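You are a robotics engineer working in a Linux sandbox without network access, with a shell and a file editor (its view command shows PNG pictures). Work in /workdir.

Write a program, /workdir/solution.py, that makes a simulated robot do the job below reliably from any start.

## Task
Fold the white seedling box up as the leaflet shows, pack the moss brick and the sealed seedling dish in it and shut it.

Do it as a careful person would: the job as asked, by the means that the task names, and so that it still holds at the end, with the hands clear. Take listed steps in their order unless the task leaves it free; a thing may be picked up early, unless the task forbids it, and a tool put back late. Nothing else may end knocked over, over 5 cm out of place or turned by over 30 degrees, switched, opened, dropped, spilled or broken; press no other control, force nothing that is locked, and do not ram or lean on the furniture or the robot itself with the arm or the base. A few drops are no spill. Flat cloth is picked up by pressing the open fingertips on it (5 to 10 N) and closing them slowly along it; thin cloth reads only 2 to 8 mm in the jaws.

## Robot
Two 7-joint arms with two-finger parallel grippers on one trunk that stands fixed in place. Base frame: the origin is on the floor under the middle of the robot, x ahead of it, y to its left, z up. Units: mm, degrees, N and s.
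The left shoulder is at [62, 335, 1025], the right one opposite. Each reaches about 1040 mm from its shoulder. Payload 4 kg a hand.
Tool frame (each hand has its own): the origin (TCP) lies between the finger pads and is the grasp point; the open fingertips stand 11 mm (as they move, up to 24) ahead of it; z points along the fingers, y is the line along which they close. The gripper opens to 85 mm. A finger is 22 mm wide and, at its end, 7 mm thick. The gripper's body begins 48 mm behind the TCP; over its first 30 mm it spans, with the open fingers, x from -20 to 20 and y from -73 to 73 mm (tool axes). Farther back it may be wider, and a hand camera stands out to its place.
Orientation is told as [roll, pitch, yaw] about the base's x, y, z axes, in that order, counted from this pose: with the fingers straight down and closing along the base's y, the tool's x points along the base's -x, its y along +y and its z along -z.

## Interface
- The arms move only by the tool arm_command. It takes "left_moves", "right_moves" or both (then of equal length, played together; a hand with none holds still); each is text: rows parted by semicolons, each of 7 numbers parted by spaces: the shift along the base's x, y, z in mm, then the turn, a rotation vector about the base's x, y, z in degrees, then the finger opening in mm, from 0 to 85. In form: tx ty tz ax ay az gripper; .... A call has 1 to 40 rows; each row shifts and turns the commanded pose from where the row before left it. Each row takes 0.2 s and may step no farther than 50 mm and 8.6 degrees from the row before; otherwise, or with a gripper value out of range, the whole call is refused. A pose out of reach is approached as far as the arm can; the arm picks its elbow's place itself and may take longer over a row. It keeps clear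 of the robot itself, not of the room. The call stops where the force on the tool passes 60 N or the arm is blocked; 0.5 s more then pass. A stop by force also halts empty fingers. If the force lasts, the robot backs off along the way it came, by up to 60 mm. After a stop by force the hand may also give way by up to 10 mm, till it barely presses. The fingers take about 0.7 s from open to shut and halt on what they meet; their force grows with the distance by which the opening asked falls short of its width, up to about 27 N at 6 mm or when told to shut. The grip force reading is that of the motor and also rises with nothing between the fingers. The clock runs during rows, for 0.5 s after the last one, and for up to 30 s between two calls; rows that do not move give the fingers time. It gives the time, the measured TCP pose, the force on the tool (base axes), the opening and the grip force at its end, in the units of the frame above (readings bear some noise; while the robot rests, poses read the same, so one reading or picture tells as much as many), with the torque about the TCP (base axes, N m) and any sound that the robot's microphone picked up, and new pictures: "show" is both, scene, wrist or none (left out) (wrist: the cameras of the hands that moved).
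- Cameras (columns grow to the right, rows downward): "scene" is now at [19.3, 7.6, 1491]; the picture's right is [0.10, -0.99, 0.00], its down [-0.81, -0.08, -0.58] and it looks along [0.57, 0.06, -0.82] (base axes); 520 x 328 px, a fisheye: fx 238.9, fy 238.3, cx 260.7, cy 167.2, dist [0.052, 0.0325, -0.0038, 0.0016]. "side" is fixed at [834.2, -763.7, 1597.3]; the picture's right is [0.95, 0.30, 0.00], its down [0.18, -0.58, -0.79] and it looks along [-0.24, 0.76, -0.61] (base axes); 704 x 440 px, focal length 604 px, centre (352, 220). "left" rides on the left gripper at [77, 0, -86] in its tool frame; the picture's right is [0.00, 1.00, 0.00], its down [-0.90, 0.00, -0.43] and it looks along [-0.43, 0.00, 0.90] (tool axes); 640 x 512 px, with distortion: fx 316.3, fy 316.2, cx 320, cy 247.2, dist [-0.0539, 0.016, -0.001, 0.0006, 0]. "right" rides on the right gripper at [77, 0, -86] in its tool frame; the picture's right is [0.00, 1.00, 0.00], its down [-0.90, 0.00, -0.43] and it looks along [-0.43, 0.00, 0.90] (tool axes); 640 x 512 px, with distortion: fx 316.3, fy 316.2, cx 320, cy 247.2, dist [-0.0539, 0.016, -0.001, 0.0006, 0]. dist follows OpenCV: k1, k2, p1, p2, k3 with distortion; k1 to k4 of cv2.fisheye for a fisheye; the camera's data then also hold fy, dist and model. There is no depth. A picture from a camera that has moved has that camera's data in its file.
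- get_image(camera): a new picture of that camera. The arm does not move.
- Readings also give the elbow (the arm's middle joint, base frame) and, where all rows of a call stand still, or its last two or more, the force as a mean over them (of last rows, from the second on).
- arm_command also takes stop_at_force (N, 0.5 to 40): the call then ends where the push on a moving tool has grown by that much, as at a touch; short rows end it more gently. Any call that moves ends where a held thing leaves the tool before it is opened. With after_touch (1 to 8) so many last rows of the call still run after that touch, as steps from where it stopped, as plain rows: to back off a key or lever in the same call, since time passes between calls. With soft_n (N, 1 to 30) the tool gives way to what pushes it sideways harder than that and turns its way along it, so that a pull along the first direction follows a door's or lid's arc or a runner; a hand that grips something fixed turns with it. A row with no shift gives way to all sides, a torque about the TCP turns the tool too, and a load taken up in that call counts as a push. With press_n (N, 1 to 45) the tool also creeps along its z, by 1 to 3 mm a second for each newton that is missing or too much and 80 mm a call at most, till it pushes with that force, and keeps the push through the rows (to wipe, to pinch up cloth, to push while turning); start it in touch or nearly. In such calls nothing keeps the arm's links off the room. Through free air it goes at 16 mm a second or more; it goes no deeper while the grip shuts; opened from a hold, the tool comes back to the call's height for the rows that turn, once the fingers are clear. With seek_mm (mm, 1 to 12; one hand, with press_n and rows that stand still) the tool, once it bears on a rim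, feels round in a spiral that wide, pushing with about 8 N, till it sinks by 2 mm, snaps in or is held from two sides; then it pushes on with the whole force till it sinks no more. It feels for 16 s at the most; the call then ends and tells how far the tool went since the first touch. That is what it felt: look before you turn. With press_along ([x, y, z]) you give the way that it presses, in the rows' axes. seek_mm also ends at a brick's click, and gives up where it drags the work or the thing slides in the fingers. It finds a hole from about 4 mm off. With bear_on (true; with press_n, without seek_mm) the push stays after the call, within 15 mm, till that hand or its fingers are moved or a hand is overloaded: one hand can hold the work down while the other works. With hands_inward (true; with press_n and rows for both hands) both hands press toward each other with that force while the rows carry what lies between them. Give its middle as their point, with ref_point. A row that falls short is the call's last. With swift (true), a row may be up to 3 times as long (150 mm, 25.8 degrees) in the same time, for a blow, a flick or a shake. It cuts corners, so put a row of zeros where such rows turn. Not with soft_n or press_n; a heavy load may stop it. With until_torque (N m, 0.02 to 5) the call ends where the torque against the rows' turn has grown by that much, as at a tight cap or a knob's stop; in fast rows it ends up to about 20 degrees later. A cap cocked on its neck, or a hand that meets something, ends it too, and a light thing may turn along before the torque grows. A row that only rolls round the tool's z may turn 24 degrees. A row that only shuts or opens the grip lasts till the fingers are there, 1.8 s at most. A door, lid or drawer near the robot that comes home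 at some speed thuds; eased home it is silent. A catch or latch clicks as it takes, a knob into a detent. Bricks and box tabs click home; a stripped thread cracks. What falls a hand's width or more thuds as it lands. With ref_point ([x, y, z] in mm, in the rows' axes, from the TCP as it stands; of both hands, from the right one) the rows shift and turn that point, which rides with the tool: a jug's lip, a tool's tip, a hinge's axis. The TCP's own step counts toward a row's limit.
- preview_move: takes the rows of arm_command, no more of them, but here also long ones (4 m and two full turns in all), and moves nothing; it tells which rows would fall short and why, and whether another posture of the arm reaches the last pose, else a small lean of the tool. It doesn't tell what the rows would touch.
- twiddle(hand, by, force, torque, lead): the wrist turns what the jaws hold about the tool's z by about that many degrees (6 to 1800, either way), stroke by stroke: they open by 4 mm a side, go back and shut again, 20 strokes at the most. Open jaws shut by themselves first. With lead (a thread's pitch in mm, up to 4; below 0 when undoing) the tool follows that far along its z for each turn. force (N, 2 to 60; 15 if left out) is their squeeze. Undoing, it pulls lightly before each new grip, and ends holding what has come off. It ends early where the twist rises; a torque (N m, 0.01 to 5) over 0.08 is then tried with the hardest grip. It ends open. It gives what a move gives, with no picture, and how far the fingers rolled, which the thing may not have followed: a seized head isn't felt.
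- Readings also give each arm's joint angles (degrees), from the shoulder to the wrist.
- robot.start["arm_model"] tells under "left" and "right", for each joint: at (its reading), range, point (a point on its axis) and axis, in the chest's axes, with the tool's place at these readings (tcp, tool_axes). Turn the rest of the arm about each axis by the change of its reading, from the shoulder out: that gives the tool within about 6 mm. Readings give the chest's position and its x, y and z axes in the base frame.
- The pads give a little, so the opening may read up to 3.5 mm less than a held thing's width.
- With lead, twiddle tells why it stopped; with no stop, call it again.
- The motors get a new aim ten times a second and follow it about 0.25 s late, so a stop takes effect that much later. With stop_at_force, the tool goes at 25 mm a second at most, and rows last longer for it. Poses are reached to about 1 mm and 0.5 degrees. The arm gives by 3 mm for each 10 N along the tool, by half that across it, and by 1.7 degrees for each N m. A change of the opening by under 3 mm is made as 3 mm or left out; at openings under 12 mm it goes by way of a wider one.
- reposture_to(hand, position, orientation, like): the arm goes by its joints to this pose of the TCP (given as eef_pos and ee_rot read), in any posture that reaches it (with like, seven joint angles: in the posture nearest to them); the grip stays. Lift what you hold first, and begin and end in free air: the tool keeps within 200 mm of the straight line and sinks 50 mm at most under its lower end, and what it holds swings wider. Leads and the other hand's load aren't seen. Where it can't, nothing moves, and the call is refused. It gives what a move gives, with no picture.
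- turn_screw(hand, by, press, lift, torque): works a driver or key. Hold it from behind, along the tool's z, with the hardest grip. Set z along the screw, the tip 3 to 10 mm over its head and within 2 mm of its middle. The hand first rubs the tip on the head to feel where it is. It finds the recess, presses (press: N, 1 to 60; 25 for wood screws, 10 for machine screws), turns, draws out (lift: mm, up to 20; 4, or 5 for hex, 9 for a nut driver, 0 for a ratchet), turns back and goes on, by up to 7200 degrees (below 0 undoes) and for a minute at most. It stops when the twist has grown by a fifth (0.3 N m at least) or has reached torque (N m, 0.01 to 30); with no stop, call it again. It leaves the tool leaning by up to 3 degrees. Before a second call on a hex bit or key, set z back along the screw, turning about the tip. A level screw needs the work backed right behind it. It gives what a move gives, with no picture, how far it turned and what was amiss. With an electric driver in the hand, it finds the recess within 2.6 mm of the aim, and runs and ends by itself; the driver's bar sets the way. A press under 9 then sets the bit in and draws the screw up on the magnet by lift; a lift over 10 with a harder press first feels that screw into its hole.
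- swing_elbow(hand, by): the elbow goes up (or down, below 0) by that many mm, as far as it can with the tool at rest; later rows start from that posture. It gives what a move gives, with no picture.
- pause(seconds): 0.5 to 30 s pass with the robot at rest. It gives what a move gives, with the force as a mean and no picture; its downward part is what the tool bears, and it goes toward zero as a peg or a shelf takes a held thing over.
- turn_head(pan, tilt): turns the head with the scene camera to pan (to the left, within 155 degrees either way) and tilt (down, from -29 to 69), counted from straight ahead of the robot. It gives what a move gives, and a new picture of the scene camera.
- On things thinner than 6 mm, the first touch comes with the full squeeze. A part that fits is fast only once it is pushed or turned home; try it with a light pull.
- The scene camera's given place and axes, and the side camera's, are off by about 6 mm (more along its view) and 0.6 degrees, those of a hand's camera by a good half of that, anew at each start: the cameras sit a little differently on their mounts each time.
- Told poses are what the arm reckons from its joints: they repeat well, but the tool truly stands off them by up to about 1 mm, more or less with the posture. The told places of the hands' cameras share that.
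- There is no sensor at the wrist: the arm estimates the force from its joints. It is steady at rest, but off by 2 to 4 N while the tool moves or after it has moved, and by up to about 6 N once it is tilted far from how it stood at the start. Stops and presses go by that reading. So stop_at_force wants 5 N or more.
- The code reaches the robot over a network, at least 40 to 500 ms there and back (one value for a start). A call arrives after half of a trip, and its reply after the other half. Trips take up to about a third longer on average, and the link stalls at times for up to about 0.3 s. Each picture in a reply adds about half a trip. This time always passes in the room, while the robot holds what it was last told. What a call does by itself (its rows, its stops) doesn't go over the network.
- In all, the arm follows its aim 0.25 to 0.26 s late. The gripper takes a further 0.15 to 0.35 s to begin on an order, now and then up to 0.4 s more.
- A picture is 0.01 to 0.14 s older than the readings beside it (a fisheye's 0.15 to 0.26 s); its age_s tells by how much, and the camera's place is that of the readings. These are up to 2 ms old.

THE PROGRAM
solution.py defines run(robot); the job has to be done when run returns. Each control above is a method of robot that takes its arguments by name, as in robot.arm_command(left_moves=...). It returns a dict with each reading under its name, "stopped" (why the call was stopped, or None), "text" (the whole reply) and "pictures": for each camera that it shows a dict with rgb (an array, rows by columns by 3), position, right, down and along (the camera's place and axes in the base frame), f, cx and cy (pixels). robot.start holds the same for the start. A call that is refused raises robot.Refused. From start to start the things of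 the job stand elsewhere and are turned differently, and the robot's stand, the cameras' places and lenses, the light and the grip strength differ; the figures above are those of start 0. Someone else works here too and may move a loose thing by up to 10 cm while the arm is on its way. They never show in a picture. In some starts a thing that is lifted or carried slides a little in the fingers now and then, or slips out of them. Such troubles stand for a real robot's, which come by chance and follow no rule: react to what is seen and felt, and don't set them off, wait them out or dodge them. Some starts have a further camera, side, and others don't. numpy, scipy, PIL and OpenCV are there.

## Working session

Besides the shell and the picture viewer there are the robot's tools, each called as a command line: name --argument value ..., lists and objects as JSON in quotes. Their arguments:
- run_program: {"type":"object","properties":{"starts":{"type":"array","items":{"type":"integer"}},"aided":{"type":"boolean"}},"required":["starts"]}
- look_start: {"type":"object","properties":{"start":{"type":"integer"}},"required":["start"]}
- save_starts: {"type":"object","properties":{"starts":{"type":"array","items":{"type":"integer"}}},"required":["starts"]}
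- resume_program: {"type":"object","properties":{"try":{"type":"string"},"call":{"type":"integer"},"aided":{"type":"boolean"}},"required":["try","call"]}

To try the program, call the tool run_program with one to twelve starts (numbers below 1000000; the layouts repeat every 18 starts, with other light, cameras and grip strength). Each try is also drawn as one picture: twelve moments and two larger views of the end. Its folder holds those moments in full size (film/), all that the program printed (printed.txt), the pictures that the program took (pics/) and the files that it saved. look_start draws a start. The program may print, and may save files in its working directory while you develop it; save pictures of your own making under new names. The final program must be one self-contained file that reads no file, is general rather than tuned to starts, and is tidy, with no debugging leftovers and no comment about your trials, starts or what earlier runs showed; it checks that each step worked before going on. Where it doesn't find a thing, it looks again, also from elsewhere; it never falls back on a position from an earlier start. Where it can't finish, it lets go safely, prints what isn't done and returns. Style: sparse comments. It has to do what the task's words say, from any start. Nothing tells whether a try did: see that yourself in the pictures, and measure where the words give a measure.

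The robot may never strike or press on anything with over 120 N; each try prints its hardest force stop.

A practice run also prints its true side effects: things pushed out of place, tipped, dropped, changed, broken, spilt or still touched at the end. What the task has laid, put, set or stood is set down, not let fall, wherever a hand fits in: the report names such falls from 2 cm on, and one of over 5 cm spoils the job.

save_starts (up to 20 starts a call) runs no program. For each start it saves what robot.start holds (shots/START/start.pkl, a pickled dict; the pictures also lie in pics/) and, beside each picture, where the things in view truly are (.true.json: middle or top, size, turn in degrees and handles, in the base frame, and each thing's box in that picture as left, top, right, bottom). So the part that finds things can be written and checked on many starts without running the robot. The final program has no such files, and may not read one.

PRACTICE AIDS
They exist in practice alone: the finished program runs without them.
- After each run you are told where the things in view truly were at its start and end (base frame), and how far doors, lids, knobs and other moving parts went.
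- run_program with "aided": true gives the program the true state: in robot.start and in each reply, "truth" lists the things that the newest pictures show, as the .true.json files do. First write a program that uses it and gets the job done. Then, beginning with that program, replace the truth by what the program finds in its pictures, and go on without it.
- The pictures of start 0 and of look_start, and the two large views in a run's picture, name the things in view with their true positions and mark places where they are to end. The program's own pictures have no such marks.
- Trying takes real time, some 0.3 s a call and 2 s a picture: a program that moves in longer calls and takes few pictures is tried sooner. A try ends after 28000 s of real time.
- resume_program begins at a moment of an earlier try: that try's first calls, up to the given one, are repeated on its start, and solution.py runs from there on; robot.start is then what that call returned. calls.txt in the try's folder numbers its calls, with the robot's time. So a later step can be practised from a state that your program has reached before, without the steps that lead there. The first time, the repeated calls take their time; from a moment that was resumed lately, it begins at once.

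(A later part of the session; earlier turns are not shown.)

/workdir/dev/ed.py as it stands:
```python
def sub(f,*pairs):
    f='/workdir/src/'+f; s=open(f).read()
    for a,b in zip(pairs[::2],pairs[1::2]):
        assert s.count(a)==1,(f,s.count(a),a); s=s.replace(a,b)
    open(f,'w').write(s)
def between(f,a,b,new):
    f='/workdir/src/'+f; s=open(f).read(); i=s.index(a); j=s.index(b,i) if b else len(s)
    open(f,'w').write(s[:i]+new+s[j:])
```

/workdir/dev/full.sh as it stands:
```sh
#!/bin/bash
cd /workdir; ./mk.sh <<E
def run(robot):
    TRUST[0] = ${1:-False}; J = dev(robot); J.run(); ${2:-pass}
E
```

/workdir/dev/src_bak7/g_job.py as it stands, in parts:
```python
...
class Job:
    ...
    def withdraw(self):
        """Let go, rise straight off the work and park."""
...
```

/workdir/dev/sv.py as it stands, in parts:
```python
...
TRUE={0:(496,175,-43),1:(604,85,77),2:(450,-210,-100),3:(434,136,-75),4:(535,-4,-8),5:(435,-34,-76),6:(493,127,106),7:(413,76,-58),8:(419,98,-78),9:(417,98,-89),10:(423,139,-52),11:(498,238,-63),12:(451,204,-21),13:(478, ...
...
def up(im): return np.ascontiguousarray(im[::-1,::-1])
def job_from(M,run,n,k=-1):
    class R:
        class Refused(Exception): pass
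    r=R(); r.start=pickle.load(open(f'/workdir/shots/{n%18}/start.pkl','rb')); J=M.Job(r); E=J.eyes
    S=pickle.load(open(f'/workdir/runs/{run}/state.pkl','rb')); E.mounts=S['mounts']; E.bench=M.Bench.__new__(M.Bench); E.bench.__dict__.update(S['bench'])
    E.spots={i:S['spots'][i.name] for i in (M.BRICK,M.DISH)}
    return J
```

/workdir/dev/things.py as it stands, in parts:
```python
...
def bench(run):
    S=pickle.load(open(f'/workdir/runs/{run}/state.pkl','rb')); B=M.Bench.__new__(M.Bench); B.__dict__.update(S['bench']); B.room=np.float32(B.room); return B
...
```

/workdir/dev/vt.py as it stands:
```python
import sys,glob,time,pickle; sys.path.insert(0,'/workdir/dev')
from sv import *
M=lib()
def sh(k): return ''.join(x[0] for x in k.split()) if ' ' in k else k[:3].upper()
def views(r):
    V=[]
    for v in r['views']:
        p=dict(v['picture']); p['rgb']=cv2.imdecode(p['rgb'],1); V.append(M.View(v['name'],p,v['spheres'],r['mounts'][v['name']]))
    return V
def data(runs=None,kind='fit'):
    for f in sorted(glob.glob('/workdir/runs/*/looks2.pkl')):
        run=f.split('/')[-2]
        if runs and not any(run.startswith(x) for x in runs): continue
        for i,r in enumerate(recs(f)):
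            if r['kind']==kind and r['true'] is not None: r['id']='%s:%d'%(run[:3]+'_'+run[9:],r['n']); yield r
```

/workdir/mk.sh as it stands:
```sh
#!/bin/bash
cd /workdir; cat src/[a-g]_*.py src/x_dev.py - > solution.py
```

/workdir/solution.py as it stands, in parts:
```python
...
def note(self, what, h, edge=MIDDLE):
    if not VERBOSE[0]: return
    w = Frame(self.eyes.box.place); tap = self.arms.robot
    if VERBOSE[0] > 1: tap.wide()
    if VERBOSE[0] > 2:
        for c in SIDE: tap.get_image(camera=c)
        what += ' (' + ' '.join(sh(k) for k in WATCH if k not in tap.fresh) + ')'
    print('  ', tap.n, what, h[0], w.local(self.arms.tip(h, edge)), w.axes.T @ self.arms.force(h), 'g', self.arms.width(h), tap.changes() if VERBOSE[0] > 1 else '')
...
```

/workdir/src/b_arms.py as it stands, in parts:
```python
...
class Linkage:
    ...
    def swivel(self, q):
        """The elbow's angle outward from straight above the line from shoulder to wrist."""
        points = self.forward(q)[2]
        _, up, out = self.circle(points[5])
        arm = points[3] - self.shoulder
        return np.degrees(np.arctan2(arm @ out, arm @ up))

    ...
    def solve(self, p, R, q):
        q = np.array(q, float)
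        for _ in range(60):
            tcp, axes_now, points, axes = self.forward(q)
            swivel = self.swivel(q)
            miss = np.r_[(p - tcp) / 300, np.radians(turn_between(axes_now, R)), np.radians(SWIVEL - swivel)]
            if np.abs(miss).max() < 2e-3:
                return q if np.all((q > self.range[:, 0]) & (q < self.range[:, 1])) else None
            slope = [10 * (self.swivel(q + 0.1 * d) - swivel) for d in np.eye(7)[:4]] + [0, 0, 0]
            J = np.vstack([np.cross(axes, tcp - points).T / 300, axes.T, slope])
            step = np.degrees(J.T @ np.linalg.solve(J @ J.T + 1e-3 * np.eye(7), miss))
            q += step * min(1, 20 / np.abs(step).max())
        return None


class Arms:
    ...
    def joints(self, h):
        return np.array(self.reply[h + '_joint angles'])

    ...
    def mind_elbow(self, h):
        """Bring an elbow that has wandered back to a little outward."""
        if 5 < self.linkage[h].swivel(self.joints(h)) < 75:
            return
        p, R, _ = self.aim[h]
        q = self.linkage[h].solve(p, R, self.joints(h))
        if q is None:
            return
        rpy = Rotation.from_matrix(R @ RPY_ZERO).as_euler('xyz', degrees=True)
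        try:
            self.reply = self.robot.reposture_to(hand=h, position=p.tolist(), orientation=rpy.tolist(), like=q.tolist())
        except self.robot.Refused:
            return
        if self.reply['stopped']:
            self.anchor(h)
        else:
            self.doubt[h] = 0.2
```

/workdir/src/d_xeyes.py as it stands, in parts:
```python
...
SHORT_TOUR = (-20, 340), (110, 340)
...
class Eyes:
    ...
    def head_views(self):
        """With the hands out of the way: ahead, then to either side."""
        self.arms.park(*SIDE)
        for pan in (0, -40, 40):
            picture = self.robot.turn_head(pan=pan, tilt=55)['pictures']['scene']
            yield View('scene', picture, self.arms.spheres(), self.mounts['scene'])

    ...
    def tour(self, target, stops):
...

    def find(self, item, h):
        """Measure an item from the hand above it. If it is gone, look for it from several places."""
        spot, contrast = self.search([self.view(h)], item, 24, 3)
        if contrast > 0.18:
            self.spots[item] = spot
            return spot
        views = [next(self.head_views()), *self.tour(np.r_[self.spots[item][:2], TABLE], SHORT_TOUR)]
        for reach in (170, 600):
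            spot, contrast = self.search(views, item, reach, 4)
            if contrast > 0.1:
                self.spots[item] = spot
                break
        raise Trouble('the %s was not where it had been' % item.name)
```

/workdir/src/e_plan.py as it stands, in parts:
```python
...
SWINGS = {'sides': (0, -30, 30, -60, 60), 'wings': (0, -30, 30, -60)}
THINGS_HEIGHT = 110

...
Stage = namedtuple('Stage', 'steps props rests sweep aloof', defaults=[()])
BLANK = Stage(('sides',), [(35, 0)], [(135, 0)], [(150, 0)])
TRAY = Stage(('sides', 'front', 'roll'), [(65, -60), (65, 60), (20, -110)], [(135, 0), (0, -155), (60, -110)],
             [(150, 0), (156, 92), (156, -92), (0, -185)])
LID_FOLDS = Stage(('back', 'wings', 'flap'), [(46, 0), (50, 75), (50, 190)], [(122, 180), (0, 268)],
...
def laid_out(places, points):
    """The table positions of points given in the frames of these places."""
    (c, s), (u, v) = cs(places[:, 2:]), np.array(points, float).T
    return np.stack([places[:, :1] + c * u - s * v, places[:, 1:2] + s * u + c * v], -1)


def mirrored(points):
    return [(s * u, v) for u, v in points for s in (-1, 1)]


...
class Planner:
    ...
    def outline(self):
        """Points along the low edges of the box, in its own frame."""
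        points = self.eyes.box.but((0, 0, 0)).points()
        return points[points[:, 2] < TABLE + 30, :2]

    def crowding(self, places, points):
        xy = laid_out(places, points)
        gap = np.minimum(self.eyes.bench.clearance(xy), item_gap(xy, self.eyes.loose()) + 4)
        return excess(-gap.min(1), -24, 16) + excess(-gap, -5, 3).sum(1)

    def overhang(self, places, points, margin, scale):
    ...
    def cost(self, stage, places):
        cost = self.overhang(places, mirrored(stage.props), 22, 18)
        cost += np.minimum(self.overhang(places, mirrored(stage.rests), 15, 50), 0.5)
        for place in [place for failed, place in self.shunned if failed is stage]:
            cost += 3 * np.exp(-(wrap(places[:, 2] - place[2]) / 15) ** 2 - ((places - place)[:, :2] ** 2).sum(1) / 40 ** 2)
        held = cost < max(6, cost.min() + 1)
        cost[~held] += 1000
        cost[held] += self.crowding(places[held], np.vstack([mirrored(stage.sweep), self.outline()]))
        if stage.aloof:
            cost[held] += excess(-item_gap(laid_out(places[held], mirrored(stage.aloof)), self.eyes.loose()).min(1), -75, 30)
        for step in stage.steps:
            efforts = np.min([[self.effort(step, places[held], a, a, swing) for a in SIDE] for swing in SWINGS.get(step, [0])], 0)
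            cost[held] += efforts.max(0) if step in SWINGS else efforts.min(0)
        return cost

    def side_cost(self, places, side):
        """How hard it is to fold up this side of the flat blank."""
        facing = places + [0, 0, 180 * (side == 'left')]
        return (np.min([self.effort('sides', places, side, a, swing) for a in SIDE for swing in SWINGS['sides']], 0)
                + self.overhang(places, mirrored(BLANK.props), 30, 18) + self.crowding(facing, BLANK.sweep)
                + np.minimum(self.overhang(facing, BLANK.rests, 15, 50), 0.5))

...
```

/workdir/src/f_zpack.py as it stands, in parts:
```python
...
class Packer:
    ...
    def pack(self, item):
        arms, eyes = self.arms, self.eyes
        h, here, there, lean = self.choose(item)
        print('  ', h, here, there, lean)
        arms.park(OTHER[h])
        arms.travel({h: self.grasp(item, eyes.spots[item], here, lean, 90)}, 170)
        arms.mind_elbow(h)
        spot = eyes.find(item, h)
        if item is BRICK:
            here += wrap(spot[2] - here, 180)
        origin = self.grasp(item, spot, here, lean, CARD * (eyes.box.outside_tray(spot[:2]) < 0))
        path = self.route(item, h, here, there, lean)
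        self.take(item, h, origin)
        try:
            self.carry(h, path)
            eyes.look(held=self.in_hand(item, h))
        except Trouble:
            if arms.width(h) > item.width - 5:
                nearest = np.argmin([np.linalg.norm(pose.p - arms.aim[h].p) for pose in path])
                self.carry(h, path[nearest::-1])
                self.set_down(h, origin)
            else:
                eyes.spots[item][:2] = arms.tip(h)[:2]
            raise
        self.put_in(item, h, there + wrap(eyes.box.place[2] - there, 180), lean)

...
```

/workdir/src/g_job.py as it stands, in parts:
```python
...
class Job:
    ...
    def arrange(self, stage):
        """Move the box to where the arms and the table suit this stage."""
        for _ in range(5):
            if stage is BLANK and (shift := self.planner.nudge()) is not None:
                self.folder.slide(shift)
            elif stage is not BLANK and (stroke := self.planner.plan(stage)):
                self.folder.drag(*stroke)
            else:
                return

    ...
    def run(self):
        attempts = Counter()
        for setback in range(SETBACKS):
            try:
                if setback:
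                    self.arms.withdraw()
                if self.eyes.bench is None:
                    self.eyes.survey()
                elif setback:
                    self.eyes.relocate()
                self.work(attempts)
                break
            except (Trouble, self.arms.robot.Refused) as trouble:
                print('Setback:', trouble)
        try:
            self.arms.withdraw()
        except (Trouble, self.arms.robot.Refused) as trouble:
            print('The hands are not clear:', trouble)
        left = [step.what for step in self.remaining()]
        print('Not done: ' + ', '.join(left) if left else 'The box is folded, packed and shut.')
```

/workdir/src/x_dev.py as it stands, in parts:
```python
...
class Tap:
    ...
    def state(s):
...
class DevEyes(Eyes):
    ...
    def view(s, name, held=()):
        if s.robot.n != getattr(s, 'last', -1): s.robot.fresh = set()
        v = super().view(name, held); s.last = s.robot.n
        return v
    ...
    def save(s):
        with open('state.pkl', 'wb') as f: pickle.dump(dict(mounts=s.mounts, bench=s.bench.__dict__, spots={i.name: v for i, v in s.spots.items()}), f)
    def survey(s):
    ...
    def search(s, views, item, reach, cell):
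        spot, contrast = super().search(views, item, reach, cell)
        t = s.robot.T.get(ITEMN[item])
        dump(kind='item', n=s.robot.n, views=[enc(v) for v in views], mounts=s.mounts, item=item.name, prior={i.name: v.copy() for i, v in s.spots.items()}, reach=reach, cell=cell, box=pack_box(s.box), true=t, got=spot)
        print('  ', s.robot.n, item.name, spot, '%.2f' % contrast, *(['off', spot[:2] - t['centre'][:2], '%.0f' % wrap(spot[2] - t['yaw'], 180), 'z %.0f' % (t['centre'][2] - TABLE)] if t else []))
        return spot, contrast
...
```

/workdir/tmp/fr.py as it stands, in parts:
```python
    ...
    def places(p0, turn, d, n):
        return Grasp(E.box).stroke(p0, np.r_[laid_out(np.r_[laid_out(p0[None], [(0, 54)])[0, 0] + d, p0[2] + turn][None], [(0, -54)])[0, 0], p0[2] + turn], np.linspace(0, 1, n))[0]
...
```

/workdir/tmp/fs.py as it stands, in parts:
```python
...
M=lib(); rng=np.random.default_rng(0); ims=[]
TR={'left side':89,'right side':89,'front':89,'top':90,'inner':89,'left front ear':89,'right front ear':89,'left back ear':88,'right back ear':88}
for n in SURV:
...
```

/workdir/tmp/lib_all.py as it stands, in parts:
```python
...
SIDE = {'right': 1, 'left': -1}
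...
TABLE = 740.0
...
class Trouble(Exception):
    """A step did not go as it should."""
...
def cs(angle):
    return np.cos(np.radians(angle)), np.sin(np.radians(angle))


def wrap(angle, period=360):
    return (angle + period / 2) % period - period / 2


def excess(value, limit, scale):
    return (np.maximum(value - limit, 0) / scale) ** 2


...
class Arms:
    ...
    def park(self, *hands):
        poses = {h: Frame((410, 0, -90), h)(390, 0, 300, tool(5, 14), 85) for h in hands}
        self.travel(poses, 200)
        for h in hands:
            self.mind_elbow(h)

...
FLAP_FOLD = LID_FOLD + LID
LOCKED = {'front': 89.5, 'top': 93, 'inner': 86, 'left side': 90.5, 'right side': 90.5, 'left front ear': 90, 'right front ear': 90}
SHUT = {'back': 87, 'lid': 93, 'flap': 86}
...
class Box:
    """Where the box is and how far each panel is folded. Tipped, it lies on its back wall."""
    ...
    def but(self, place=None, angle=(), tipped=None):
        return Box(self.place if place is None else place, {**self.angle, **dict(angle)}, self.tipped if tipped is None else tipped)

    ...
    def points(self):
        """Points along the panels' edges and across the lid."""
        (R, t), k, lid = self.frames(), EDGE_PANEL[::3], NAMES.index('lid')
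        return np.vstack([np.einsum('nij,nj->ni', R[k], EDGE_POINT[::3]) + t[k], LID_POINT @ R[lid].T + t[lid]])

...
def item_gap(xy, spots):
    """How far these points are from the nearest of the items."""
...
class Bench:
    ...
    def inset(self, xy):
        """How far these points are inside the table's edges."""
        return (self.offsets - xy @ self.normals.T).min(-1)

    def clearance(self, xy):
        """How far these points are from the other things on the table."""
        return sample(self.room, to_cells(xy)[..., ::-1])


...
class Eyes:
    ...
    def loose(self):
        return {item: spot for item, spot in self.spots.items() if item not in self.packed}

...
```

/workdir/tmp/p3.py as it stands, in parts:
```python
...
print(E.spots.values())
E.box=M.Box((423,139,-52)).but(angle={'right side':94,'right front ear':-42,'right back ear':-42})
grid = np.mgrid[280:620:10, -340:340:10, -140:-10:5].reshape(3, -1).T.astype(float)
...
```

```bash
cd /workdir; cat > tmp/e.py <<'E'
import sys; sys.path.insert(0,'dev')
from ed import *
sub('b_arms.py','''                return q if np.all''','''                q = wrap(q if q[1] > 0 else np.r_[q[0] + 180, -q[1], q[2] + 180, q[3:]])
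                return q if np.all''','''        """Bring an elbow that has wandered back to a little outward."""
        if 5 < self.linkage[h].swivel(self.joints(h)) < 75:''','''        """Bring an elbow that has wandered back to a little outward, with the shoulder not wound up."""
        if 5 < self.linkage[h].swivel(self.joints(h)) < 75 and self.joints(h)[1] > 0:''')
sub('e_plan.py','''    def crowding(self, places, points):
        xy = laid_out(places, points)
        gap = np.minimum(self.eyes.bench.clearance(xy), item_gap(xy, self.eyes.loose()) + 4)
        return excess(-gap.min(1), -24, 16) + excess(-gap, -5, 3).sum(1)
''','''    def crowding(self, places, points, margin=1):
        xy = laid_out(places, points)
        to_things, to_items = self.eyes.bench.clearance(xy), item_gap(xy, self.eyes.loose())
        return (excess(-np.minimum(to_things, to_items + 4).min(1), -24, 16)
                + excess(-np.minimum(to_things - 5, to_items - margin), 0, 3).sum(1))
''','''self.crowding(places[held], np.vstack([mirrored(stage.sweep), self.outline()]))''','''np.maximum(self.crowding(places[held], mirrored(stage.sweep), FINGER), self.crowding(places[held], self.outline()))''',
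'self.crowding(facing, BLANK.sweep)','self.crowding(facing, BLANK.sweep, FINGER)','THINGS_HEIGHT = 110','THINGS_HEIGHT, FINGER = 110, 17',
'[(150, 0), (156, 92), (156, -92), (0, -185)]','[(154, 0), (154, 91), (154, -91), (125, 103), (125, -103), (0, -185), (30, -165)]','BLANK = Stage((\'sides\',), [(35, 0)], [(135, 0)], [(150, 0)])','BLANK = Stage((\'sides\',), [(35, 0)], [(135, 0)], [(154, 0)])')
E
python3 tmp/e.py; cat > tmp/p5.py <<'E'
import sys,os; sys.path.insert(0,'/workdir/dev')
from vt import *
runs={}
for f in sorted(glob.glob('/workdir/runs/1[4-9]*/state.pkl')):
    run=f.split('/')[-2]; n=int(run.split('start')[1])
    if 'survey' in open(f.replace('state.pkl','printed.txt')).read() and int(run[:3])>=152: runs[n%18]=(run,n)
grid = np.mgrid[280:620:10, -340:340:10, -140:-30:5].reshape(3, -1).T.astype(float)
side={'right side':94,'right front ear':-42,'right back ear':-42}
tray={**M.LOCKED,'left back ear':87,'right back ear':87}
rng=np.random.default_rng(0)
for L,(run,n) in sorted(runs.items()):
    J=job_from(M,run,n); E=J.eyes; P=J.planner; spots=dict(E.spots); out=[]
    for st,ang in ((M.TRAY,side),(M.LID_FOLDS,tray)):
        E.box=M.Box(TRUE[L]).but(angle=ang); E.spots={}
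        c0=P.cost(st,grid); k=np.argsort(c0)[:2500]; g=grid[k]
        def best(sp):
            E.spots=sp; c=P.cost(st,g); return c.min(),g[c.argmin()]
        c,pl=best(spots); dist=[]
        while len(dist)<8:
            it=list(spots)[rng.integers(2)]; a=rng.uniform(0,360); q=spots[it]+np.r_[rng.uniform(60,100)*np.array(M.cs(a)),0]
            if M.item_gap(M.Box(TRUE[L]).points()[:,:2],{it:q}).min()>5 and E.bench.inset(q[:2])>30 and E.bench.clearance(q[None,:2])[0]>25: dist.append(best({**spots,it:q})[0])
        out+=['| free %.1f now %.1f'%(c0.min(),c),pl,np.sort(dist)[-3:].round(1)]
    print(L,*out,flush=True)
E
time python3 tmp/p5.py
```

```text
0 | free 0.6 now 1.7 [500. 200. -80.] [2.4 2.6 4.8] | free 0.2 now 0.5 [420. 170. -85.] [1.  1.3 1.3]
3 | free 0.6 now 2.3 [ 490.  250. -140.] [2.4 2.4 2.6] | free 0.2 now 0.2 [430.  90. -75.] [0.3 0.3 0.5]
4 | free 0.6 now 1.2 [520.  40. -85.] [1.2 1.2 1.2] | free 0.2 now 0.6 [420.  30. -75.] [0.6 0.6 0.6]
5 | free 1.3 now 2.7 [500. -30. -40.] [2.7 2.7 2.9] | free 0.5 now 0.9 [420.  20. -75.] [0.9 0.9 0.9]
6 | free 1.1 now 1.1 [510. 100. -85.] [1.3 1.8 2.1] | free 0.3 now 0.3 [430.  80. -75.] [0.3 0.3 0.6]
7 | free 0.8 now 1.5 [ 540.  150. -140.] [1.6 1.6 2.3] | free 0.2 now 0.2 [430.  90. -75.] [0.2 0.2 0.2]
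8 | free 0.5 now 2.3 [500.  40. -45.] [2.8 2.9 2.9] | free 0.2 now 0.2 [430. 100. -75.] [0.2 0.2 0.3]
9 | free 2.2 now 2.6 [ 500.  180. -140.] [2.5 2.5 2.5] | free 0.5 now 0.5 [420.  90. -65.] [0.5 0.5 0.5]
10 | free 0.5 now 5.1 [470. 230. -85.] [5.1 5.3 6.8] | free 0.2 now 0.9 [370.  40. -35.] [0.4 0.9 0.9]
11 | free 1.3 now 2.3 [500. 220. -80.] [3.8 5.3 6.7] | free 0.4 now 0.9 [420. 140. -70.] [0.9 1.4 1.8]
12 | free 1.6 now 3.1 [ 460.  240. -140.] [3.7 4.1 8.6] | free 0.3 now 0.6 [410. 120. -70.] [2.  2.2 2.5]
15 | free 1.0 now 1.0 [510. 100. -85.] [1.  1.  1.2] | free 0.2 now 0.2 [430.  90. -75.] [0.2 0.2 0.2]
16 | free 2.0 now 2.0 [ 460. -270.  -35.] [2. 2. 2.] | free 0.4 now 0.4 [ 440. -320.  -35.] [0.4 0.4 0.4]
17 | free 0.5 now 0.5 [530. 100. -85.] [0.5 0.5 0.5] | free 0.2 now 0.2 [430.  90. -75.] [0.2 0.2 0.2]
real	3m55.483s
user	3m34.746s
sys	0m23.132s
```

```bash
cd /workdir; cat > tmp/e.py <<'E'
import sys; sys.path.insert(0,'dev')
from ed import *
between('d_xeyes.py','    def find(self',None,'''    def seek(self, item):
        """Look for an item that is gone, from several places."""
        views = [next(self.head_views()), *self.tour(np.r_[self.spots[item][:2], TABLE], SHORT_TOUR)]
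        for reach in (170, 600):
            spot, contrast = self.search(views, item, reach, 4)
            if contrast > 0.1:
                self.spots[item] = spot
                return

    def check_items(self):
        views = [next(self.head_views()), *map(self.view, SIDE)]
        for item in self.loose():
            if self.search(views, item, 4, 4)[1] < 0.1:
                self.seek(item)

    def find(self, item, h):
        """Measure an item from the hand above it."""
        spot, contrast = self.search([self.view(h)], item, 24, 3)
        if contrast < 0.18:
            self.seek(item)
            raise Trouble('the %s was not where it had been' % item.name)
        self.spots[item] = spot
        return spot
''')
sub('d_xeyes.py','''        self.arms.park(*SIDE)
        for pan''','''        self.arms.withdraw()
        for pan''')
sub('g_job.py','''        for _ in range(5):
            if stage is BLANK''','''        if stage is not BLANK:
            self.eyes.check_items()
        for _ in range(5):
            if stage is BLANK''')
sub('x_dev.py','''        print('  ', s.robot.n, item.name, spot''','''        if reach > 4 or contrast < 0.3: print('  ', s.robot.n, item.name[:4], spot''')
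sub('f_zpack.py',"        print('  ', h, here, there, lean)\n",'')
E
python3 tmp/e.py; dev/full.sh True
```

```text
(no output)
```

run_program --starts '[46]' --aided true

```text
start 46: the program ran to its end; ended at 807 s after 337 calls; force stops 0; side effects: none; picture: runs/164_start46/film.png
truly, at the start (base frame, mm): white seedling box middle [423.0, 139.0, 741.0], turned -52.0 degrees; moss brick middle [631.0, 66.0, 748.0], turned 148.0 degrees; white seedling box inside top [424.0, 141.0, 743.0], turned -52.0 degrees; sealed seedling dish middle [501.0, -56.0, 748.0], turned -82.0 degrees; red vent plug middle [693.0, -134.0, 750.0], turned 135.0 degrees; white seedling box right front ear middle [419.0, 1.0, 741.0], turned to -0.0 degrees (shut 90.0, open 0.0); white seedling box right side middle [489.0, 55.0, 741.0], turned to 0.0 degrees (shut 90.0, open 0.0); white seedling box left back ear middle [426.0, 277.0, 741.0], turned to 0.0 degrees (shut 90.0, open 0.0); white seedling box left lid wing middle [499.0, 322.0, 741.0], turned to 0.0 degrees (shut 90.0, open 0.0); red vent plug middle [739.0, -180.0, 750.0], turned 135.0 degrees; white seedling box right back ear middle [557.0, 109.0, 741.0], turned to 0.0 degrees (shut 90.0, open 0.0); white seedling box back wall middle [492.0, 193.0, 741.0], turned to -0.0 degrees (shut 90.0, open 0.0); white seedling box lid middle [557.0, 244.0, 741.0], turned to -0.0 degrees (shut 90.0, open 0.0); white seedling box left side middle [357.0, 224.0, 741.0], turned to 0.0 degrees (shut 90.0, open 0.0); white seedling box lid flap middle [618.0, 291.0, 741.0], turned to 0.0 degrees (shut 90.0, open 0.0); orange float middle [760.0, -258.0, 773.0], turned 135.0 degrees
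truly, at the end (base frame, mm): white seedling box middle [398.0, 88.0, 741.0], turned -35.0 degrees; moss brick middle [376.0, 107.0, 751.0], turned 146.0 degrees; white seedling box inside top [399.0, 90.0, 743.0], turned -35.0 degrees; sealed seedling dish middle [431.0, 69.0, 751.0], turned -77.0 degrees; white seedling box left back ear middle [383.0, 176.0, 761.0], turned to 89.4 degrees (shut 90.0, open 0.0); white seedling box back wall middle [437.0, 144.0, 762.0], turned to 87.0 degrees (shut 90.0, open 0.0); white seedling box left lid wing middle [336.0, 137.0, 767.0], turned to 98.9 degrees (shut 90.0, open 0.0); white seedling box left side middle [328.0, 137.0, 762.0], turned to 91.4 degrees (shut 90.0, open 0.0); white seedling box lid middle [403.0, 94.0, 782.0], turned to 93.2 degrees (shut 90.0, open 0.0); white seedling box right back ear middle [486.0, 105.0, 762.0], turned to 89.3 degrees (shut 90.0, open 0.0); box leaflet middle [764.0, 440.0, 873.0], turned -44.0 degrees; white seedling box left front ear middle [313.0, 70.0, 761.0], turned to 89.5 degrees (shut 90.0, open 0.0); white seedling box wall top middle [362.0, 36.0, 782.0], turned to 91.2 degrees (shut 90.0, open 0.0)
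truly, parts that move: white seedling box right front ear turns from 90 (shut) to 0 (open) degrees: -0 at the start, -77.1 to 110.6 on the way, 89.5 at the end; white seedling box right side turns from 90 (shut) to 0 (open) degrees: 0 at the start, 0 to 160.1 on the way, 90.5 at the end; white seedling box left back ear turns from 90 (shut) to 0 (open) degrees: 0 at the start, -78.8 to 112.2 on the way, 89.4 at the end; white seedling box left lid wing turns from 90 (shut) to 0 (open) degrees: 0 at the start, 0 to 172 on the way, 98.9 at the end; white seedling box right back ear turns from 90 (shut) to 0 (open) degrees: 0 at the start, -77.1 to 112.8 on the way, 89.3 at the end; white seedling box back wall turns from 90 (shut) to 0 (open) degrees: -0 at the start, -0.4 to 90.6 on the way, 87 at the end; white seedling box lid turns from 90 (shut) to 0 (open) degrees: -0 at the start, -0.2 to 93.2 on the way, 93.2 at the end; white seedling box left side turns from 90 (shut) to 0 (open) degrees: 0 at the start, 0 to 160.6 on the way, 91.4 at the end
survey [423.4 139.6 -52.2] [ 0.4  0.6 -0.2] [-1. -2.] [-3.  0.]
23 fold_side r
  39 @424,139,-52 rbe -43 rfe -43 rs 94
60 fold_side l
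  76 @471,234,-80 lbe -44 lfe -44 ls 95 rs 92
76 fold_ears r
  93 @472,232,-80 rbe 87 rfe 87
93 fold_ears l
  110 @475,238,-80 lbe 87 lfe 86 ls 92
110 raise_front r
  128 FRO 35 INN 29 TOP 4
128 roll_front r
  !! 148 heard: click, click
  154 FRO 89 INN 86 lfe 90 rfe 90 TOP 93
176 raise_back r
  190 @370,40,-35 BAC 34
190 fold_wing r
  206 rw 99
206 fold_wing l
  223 lw 99
223 fold_flap r
  239 FLA 47
239 set_tray_down r
  MOVED 251 box leaflet [3. 5. 0.]
266 pack 
   269 moss [633.  67. 148.] 0.75 off [2. 1.] 0 z 8
   284 moss [379.4 109.2 146. ] 0.58 off [1.4 1.2] 1 z 11
284 pack 
   287 seed [502.5 -56.5   0. ] 0.63 off [ 1.5 -0.5] 82 z 8
   302 seed [433.4  70.9   0. ] 0.37 off [0.4 0.9] 77 z 11
302 shut_lid r
  STOP 326 stopped in row 4 (right hand): the held thing left the tool; the commanded pose is now the
  330 @398,88,-35 BAC 87 FLA 86 lbe 89 LID 93 rbe 89
The box is folded, packed and shut.
```

run_program --starts '[49,50,55]' --aided true

```text
start 49: the program ran to its end; ended at 707 s after 332 calls; force stops 0; side effects: none; picture: runs/165_start49/film.png
truly, at the start (base frame, mm): white seedling box middle [478.0, 129.0, 741.0], turned -78.0 degrees; moss brick middle [712.0, -54.0, 748.0], turned 27.0 degrees; white seedling box inside top [479.0, 129.0, 743.0], turned -78.0 degrees; sealed seedling dish middle [546.0, -74.0, 748.0], turned 115.0 degrees; white seedling box left back ear middle [541.0, 251.0, 741.0], turned to 0.0 degrees (shut 90.0, open 0.0); white seedling box left lid wing middle [626.0, 259.0, 741.0], turned to 0.0 degrees (shut 90.0, open 0.0); white seedling box left side middle [456.0, 234.0, 741.0], turned to 0.0 degrees (shut 90.0, open 0.0); white seedling box back wall middle [563.0, 147.0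, 741.0], turned to -0.0 degrees (shut 90.0, open 0.0); white seedling box lid middle [643.0, 163.0, 741.0], turned to -0.0 degrees (shut 90.0, open 0.0); box leaflet middle [816.0, 303.0, 873.0], turned -58.0 degrees; white seedling box left front ear middle [369.0, 216.0, 741.0], turned to -0.0 degrees (shut 90.0, open 0.0); white seedling box lid flap middle [719.0, 179.0, 741.0], turned to 0.0 degrees (shut 90.0, open 0.0); white seedling box front wall middle [392.0, 111.0, 741.0], turned to -0.0 degrees (shut 90.0, open 0.0); white seedling box right front ear middle [413.0, 6.0, 741.0], turned to -0.0 degrees (shut 90.0, open 0.0); white seedling box wall top middle [369.0, 106.0, 741.0], turned to -0.0 degrees (shut 90.0, open 0.0); white seedling box right lid wing middle [666.0, 69.0, 741.0], turned to 0.0 degrees (shut 90.0, open 0.0)
truly, at the end (base frame, mm): white seedling box middle [428.0, 89.0, 741.0], turned -49.0 degrees; moss brick middle [411.0, 110.0, 751.0], turned 132.0 degrees; white seedling box inside top [429.0, 90.0, 743.0], turned -49.0 degrees; sealed seedling dish middle [454.0, 62.0, 751.0], turned 105.0 degrees; white seedling box left back ear middle [435.0, 178.0, 761.0], turned to 89.4 degrees (shut 90.0, open 0.0); white seedling box left lid wing middle [379.0, 152.0, 768.0], turned to 98.2 degrees (shut 90.0, open 0.0); white seedling box left side middle [372.0, 154.0, 762.0], turned to 91.4 degrees (shut 90.0, open 0.0); white seedling box back wall middle [479.0, 133.0, 762.0], turned to 86.9 degrees (shut 90.0, open 0.0); white seedling box lid middle [433.0, 93.0, 783.0], turned to 92.7 degrees (shut 90.0, open 0.0); white seedling box left front ear middle [341.0, 93.0, 761.0], turned to 89.5 degrees (shut 90.0, open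 0.0); white seedling box right back ear middle [517.0, 83.0, 762.0], turned to 89.3 degrees (shut 90.0, open 0.0); white seedling box wall top middle [380.0, 47.0, 782.0], turned to 90.8 degrees (shut 90.0, open 0.0); white seedling box lid flap middle [386.0, 52.0, 767.0], turned to 86.5 degrees (shut 90.0, open 0.0); white seedling box inner wall middle [383.0, 50.0, 762.0], turned to 88.3 degrees (shut 90.0, open 0.0)
truly, parts that move: white seedling box left back ear turns from 90 (shut) to 0 (open) degrees: 0 at the start, -78.1 to 115.1 on the way, 89.4 at the end; white seedling box left lid wing turns from 90 (shut) to 0 (open) degrees: 0 at the start, 0 to 172 on the way, 98.2 at the end; white seedling box left side turns from 90 (shut) to 0 (open) degrees: 0 at the start, 0 to 160.5 on the way, 91.4 at the end; white seedling box back wall turns from 90 (shut) to 0 (open) degrees: -0 at the start, -0.2 to 90.6 on the way, 86.9 at the end; white seedling box lid turns from 90 (shut) to 0 (open) degrees: -0 at the start, -0.1 to 92.7 on the way, 92.7 at the end; white seedling box left front ear turns from 90 (shut) to 0 (open) degrees: -0 at the start, -78.2 to 107 on the way, 89.5 at the end; white seedling box lid flap turns from 90 (shut) to 0 (open) degrees: 0 at the start, 0 to 101.6 on the way, 86.5 at the end; white seedling box front wall turns from 90 (shut) to 0 (open) degrees: -0 at the start, -0 to 90.8 on the way, 89.3 at the end
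survey [478.2 128.6 -78.2] [ 0.2 -0.4 -0.2] [2. 2.] [0. 2.]
23 fold_side r
  39 @479,128,-78 rbe -43 rfe -43 rs 94
60 fold_side l
  76 @500,114,-85 lbe -44 lfe -44 ls 95 rs 92
76 fold_ears r
  93 @502,111,-85 rbe 86 rfe 87
93 fold_ears l
  110 @505,117,-85 lbe 87 lfe 86 ls 92
110 raise_front r
  128 FRO 36 INN 26 TOP 4
128 roll_front r
  !! 145 heard: click, click
  152 FRO 89 INN 86 lfe 90 rfe 90 TOP 93
174 raise_back r
  188 @430,90,-75 BAC 34
188 fold_wing r
  204 rw 99
204 fold_wing l
  220 lw 98
220 fold_flap r
  236 FLA 45
236 set_tray_down r
263 pack 
   266 moss [714. -52.  26.] 0.72 off [2. 2.] -1 z 8
   281 moss [417.1 109.7 130. ] 0.62 off [1.1 0.7] -1 z 11
281 pack 
   284 seed [548. -75.   0.] 0.66 off [ 2. -1.] 65 z 8
   299 seed [456.3  62.7   0. ] 0.44 off [0.3 0.7] 76 z 11
299 shut_lid r
  326 @428,89,-49 BAC 87 FLA 86 INN 88 lbe 89 LID 93 rbe 89 TOP 91
The box is folded, packed and shut.

start 50: the program ran to its end; ended at 720 s after 334 calls; force stops 0; side effects: none; picture: runs/165_start50/film.png
truly, at the start (base frame, mm): white seedling box middle [516.0, 142.0, 741.0], turned -24.0 degrees; moss brick middle [737.0, 76.0, 748.0], turned 40.0 degrees; white seedling box inside top [517.0, 143.0, 743.0], turned -24.0 degrees; sealed seedling dish middle [606.0, -87.0, 748.0], turned -21.0 degrees; white seedling box left back ear middle [454.0, 264.0, 741.0], turned to 0.0 degrees (shut 90.0, open 0.0); white seedling box left lid wing middle [498.0, 338.0, 741.0], turned to 0.0 degrees (shut 90.0, open 0.0); white seedling box back wall middle [552.0, 221.0, 741.0], turned to -0.0 degrees (shut 90.0, open 0.0); white seedling box left side middle [418.0, 186.0, 741.0], turned to 0.0 degrees (shut 90.0, open 0.0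); white seedling box lid middle [586.0, 296.0, 741.0], turned to -0.0 degrees (shut 90.0, open 0.0); white seedling box lid flap middle [617.0, 367.0, 741.0], turned to 0.0 degrees (shut 90.0, open 0.0); white seedling box left front ear middle [382.0, 105.0, 741.0], turned to -0.0 degrees (shut 90.0, open 0.0); white seedling box right back ear middle [649.0, 177.0, 741.0], turned to 0.0 degrees (shut 90.0, open 0.0); white seedling box right lid wing middle [675.0, 259.0, 741.0], turned to 0.0 degrees (shut 90.0, open 0.0); white seedling box inner wall middle [461.0, 19.0, 741.0], turned to 0.0 degrees (shut 90.0, open 0.0); white seedling box front wall middle [480.0, 62.0, 741.0], turned to -0.0 degrees (shut 90.0, open 0.0); white seedling box wall top middle [470.0, 40.0, 741.0], turned to -0.0 degrees (shut 90.0, open 0.0)
truly, at the end (base frame, mm): white seedling box middle [426.0, 97.0, 741.0], turned -50.0 degrees; moss brick middle [409.0, 121.0, 751.0], turned 131.0 degrees; white seedling box inside top [427.0, 98.0, 743.0], turned -50.0 degrees; sealed seedling dish middle [457.0, 69.0, 751.0], turned -30.0 degrees; white seedling box left back ear middle [434.0, 185.0, 761.0], turned to 89.4 degrees (shut 90.0, open 0.0); white seedling box left lid wing middle [378.0, 161.0, 767.0], turned to 98.2 degrees (shut 90.0, open 0.0); white seedling box left side middle [371.0, 162.0, 762.0], turned to 91.4 degrees (shut 90.0, open 0.0); white seedling box back wall middle [478.0, 140.0, 762.0], turned to 87.0 degrees (shut 90.0, open 0.0); white seedling box lid middle [432.0, 101.0, 782.0], turned to 93.7 degrees (shut 90.0, open 0.0); white seedling box left front ear middle [339.0, 102.0, 761.0], turned to 89.5 degrees (shut 90.0, open 0.0); white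 seedling box wall top middle [378.0, 56.0, 783.0], turned to 85.8 degrees (shut 90.0, open 0.0); white seedling box right back ear middle [515.0, 89.0, 762.0], turned to 89.3 degrees (shut 90.0, open 0.0); white seedling box lid flap middle [384.0, 61.0, 765.0], turned to 85.6 degrees (shut 90.0, open 0.0); box leaflet middle [791.0, 389.0, 873.0], turned -46.0 degrees; white seedling box inner wall middle [380.0, 58.0, 763.0], turned to 93.2 degrees (shut 90.0, open 0.0); white seedling box front wall middle [375.0, 54.0, 762.0], turned to 89.3 degrees (shut 90.0, open 0.0)
truly, parts that move: white seedling box left back ear turns from 90 (shut) to 0 (open) degrees: 0 at the start, -77.2 to 113 on the way, 89.4 at the end; white seedling box left lid wing turns from 90 (shut) to 0 (open) degrees: 0 at the start, 0 to 172 on the way, 98.2 at the end; white seedling box back wall turns from 90 (shut) to 0 (open) degrees: -0 at the start, -0.4 to 90.6 on the way, 87 at the end; white seedling box left side turns from 90 (shut) to 0 (open) degrees: 0 at the start, 0 to 160.2 on the way, 91.4 at the end; white seedling box lid turns from 90 (shut) to 0 (open) degrees: -0 at the start, -0.1 to 93.7 on the way, 93.7 at the end; white seedling box lid flap turns from 90 (shut) to 0 (open) degrees: 0 at the start, 0 to 101 on the way, 85.6 at the end; white seedling box left front ear turns from 90 (shut) to 0 (open) degrees: -0 at the start, -77.3 to 108.8 on the way, 89.5 at the end; white seedling box right back ear turns from 90 (shut) to 0 (open) degrees: 0 at the start, -76.4 to 112.8 on the way, 89.3 at the end
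survey [516.2 141.3 -24.1] [ 0.2 -0.7 -0.1] [-3.  0.] [-4.  3.]
23 fold_side l
  40 @517,143,-24 lbe -43 lfe -43 ls 94
62 fold_side r
  78 @481,188,-80 ls 92 rbe -43 rfe -43 rs 94
78 fold_ears r
  95 rbe 87 rfe 87
95 fold_ears l
  112 @484,193,-80 lbe 87 lfe 86
112 raise_front r
  130 FRO 36 INN 27 rs 92 TOP 4
130 roll_front r
  !! 148 heard: click, click
  155 @486,192,-80 FRO 89 INN 92 lfe 90 rfe 90 TOP 87
177 raise_back r
  191 @429,100,-75 BAC 34
191 fold_wing r
  207 rw 99
207 fold_wing l
  223 lw 99
223 fold_flap r
  239 FLA 44
239 set_tray_down r
266 pack 
   269 moss [737.  76.  40.] 0.68 off [0. 0.] 0 z 8
   284 moss [416.  124.3 130. ] 0.65 off [ 3.  -0.7] 0 z 11
284 pack 
   287 seed [605.  -86.5   0. ] 0.71 off [-1.   0.5] 21 z 8
   302 seed [460.7  72.3   0. ] 0.50 off [0.7 0.3] 31 z 11
302 shut_lid r
  328 @426,97,-50 BAC 87 FLA 86 lbe 89 LID 94 rbe 89
The box is folded, packed and shut.

start 55: the program ran to its end; ended at 776 s after 367 calls; force stops 0; side effects: none; picture: runs/165_start55/film.png
truly, at the start (base frame, mm): white seedling box middle [604.0, 85.0, 741.0], turned 77.0 degrees; moss brick middle [793.0, -36.0, 748.0], turned -151.0 degrees; white seedling box inside top [602.0, 86.0, 743.0], turned 77.0 degrees; sealed seedling dish middle [669.0, -187.0, 748.0], turned -65.0 degrees; white seedling box right lid wing middle [457.0, 218.0, 741.0], turned to 0.0 degrees (shut 90.0, open 0.0); white seedling box right back ear middle [542.0, 209.0, 741.0], turned to 0.0 degrees (shut 90.0, open 0.0); white seedling box lid middle [438.0, 122.0, 741.0], turned to -0.0 degrees (shut 90.0, open 0.0); white seedling box back wall middle [518.0, 104.0, 741.0], turned to -0.0 degrees (shut 90.0, open 0.0); white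 seedling box right side middle [627.0, 190.0, 741.0], turned to 0.0 degrees (shut 90.0, open 0.0); white seedling box left side middle [580.0, -19.0, 741.0], turned to 0.0 degrees (shut 90.0, open 0.0); white seedling box lid flap middle [363.0, 139.0, 741.0], turned to 0.0 degrees (shut 90.0, open 0.0); white seedling box left back ear middle [496.0, 0.0, 741.0], turned to 0.0 degrees (shut 90.0, open 0.0); white seedling box left front ear middle [667.0, -38.0, 741.0], turned to -0.0 degrees (shut 90.0, open 0.0); white seedling box left lid wing middle [415.0, 28.0, 741.0], turned to 0.0 degrees (shut 90.0, open 0.0); red vent plug middle [764.0, -205.0, 750.0], turned 135.0 degrees; white seedling box right front ear middle [714.0, 170.0, 741.0], turned to -0.0 degrees (shut 90.0, open 0.0)
truly, at the end (base frame, mm): white seedling box middle [424.0, 85.0, 741.0], turned -47.0 degrees; moss brick middle [403.0, 109.0, 751.0], turned -47.0 degrees; white seedling box inside top [425.0, 86.0, 743.0], turned -47.0 degrees; sealed seedling dish middle [456.0, 53.0, 751.0], turned -73.0 degrees; white seedling box left back ear middle [428.0, 174.0, 761.0], turned to 89.4 degrees (shut 90.0, open 0.0); white seedling box left lid wing middle [373.0, 146.0, 768.0], turned to 98.2 degrees (shut 90.0, open 0.0); white seedling box left side middle [365.0, 148.0, 762.0], turned to 91.4 degrees (shut 90.0, open 0.0); white seedling box back wall middle [473.0, 131.0, 762.0], turned to 86.9 degrees (shut 90.0, open 0.0); white seedling box lid middle [429.0, 89.0, 783.0], turned to 92.9 degrees (shut 90.0, open 0.0); white seedling box left front ear middle [336.0, 86.0, 761.0], turned to 89.5 degrees (shut 90.0, open 0.0); white seedling box right back ear middle [513.0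, 81.0, 762.0], turned to 89.3 degrees (shut 90.0, open 0.0); white seedling box wall top middle [377.0, 41.0, 782.0], turned to 91.3 degrees (shut 90.0, open 0.0); white seedling box lid flap middle [383.0, 47.0, 767.0], turned to 86.3 degrees (shut 90.0, open 0.0)
truly, parts that move: white seedling box right lid wing turns from 90 (shut) to 0 (open) degrees: 0 at the start, 0 to 169.7 on the way, 96.4 at the end; white seedling box right back ear turns from 90 (shut) to 0 (open) degrees: 0 at the start, -76.5 to 115.2 on the way, 89.3 at the end; white seedling box lid turns from 90 (shut) to 0 (open) degrees: -0 at the start, -0.1 to 92.9 on the way, 92.9 at the end; white seedling box back wall turns from 90 (shut) to 0 (open) degrees: -0 at the start, -0.3 to 90.6 on the way, 86.9 at the end; white seedling box right side turns from 90 (shut) to 0 (open) degrees: 0 at the start, 0 to 160 on the way, 90.3 at the end; white seedling box left side turns from 90 (shut) to 0 (open) degrees: 0 at the start, 0 to 160.4 on the way, 91.4 at the end; white seedling box lid flap turns from 90 (shut) to 0 (open) degrees: 0 at the start, 0 to 103.6 on the way, 86.3 at the end; white seedling box left back ear turns from 90 (shut) to 0 (open) degrees: 0 at the start, -78 to 111.9 on the way, 89.4 at the end
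survey [604.   84.2  77.4] [ 0.  -0.8  0.4] [-3.  0.] [-3.  3.]
23 fold_side r
  39 @606,88,77 rbe -42 rfe -42 rs 94
60 fold_side l
  76 @533,104,-85 lbe -44 lfe -44 ls 95 rs 92
76 fold_ears r
  93 @535,102,-85 rbe 87 rfe 87
93 fold_ears l
  110 @537,107,-85 lbe 87 lfe 86 ls 92
110 raise_front r
  128 @539,107,-85 FRO 35 INN 27 TOP 4
128 roll_front r
  STOP 138 stopped in row 28 (right hand): the held thing left the tool; the commanded pose is now th
  !! 147 heard: click, click
  153 FRO 89 INN 86 lfe 90 rfe 90 TOP 93
175 raise_back r
  189 @428,90,-75 BAC 34
189 fold_wing r
  205 rw 97
205 fold_wing l
  221 lw 99
221 fold_flap r
  237 FLA 43
237 set_tray_down r
264 pack 
   267 moss [794.5 -37.5  30. ] 0.80 off [ 1.5 -1.5] 1 z 8
  STOP 274 stopped in row 2 (right hand): the held thing left the tool; the commanded pose is now the
Setback: stopped in row 2 (right hand): the held thing left the tool; the commanded pose is now the measured one
  290 @427,91,-49 
299 pack 
   302 moss [404.6 121.7 132. ] 0.64 off [ 2.6 -1.3] 1 z 11
   317 moss [410.  116.8 132. ] 0.63 off [ 3.  -0.2] 1 z 11
317 pack 
   320 seed [ 666. -186.    0.] 0.68 off [-3.  1.] 65 z 8
   335 seed [455.8  59.    0. ] 0.60 off [-1.2 -0. ] 75 z 11
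335 shut_lid r
  338  | off [-0.3 -3.5  0.8]
  361 @424,85,-47 BAC 87 FLA 86 lbe 89 LID 93 rbe 89
The box is folded, packed and shut.
```

```bash
cd /workdir; cat > final.sh <<'E'
#!/bin/bash
cd /workdir; (cat src/[a-g]_*.py | grep -v '^ *self\.note('; printf '\n\ndef run(robot):\n    Job(robot).run()\n') > solution.py
python3 -m py_compile solution.py; python3 -m pyflakes solution.py 2>/dev/null; grep -n "note\|print" solution.py; wc solution.py
E
chmod +x final.sh; sed -i 's/^ATTEMPTS, SETBACKS = .*/ATTEMPTS, SETBACKS = 8, 12/' src/g_job.py; ./final.sh; awk 'length>140' solution.py | wc -l; cp -r src dev/src_bak8
```

```text
877:def footprint(box):
899:        card = ndimage.binary_dilation(footprint(box), iterations=2)
1925:                print('Setback:', trouble)
1929:            print('The hands are not clear:', trouble)
1931:        print('Not done: ' + ', '.join(left) if left else 'The box is folded, packed and shut.')
 1935 12125 94925 solution.py
1
```

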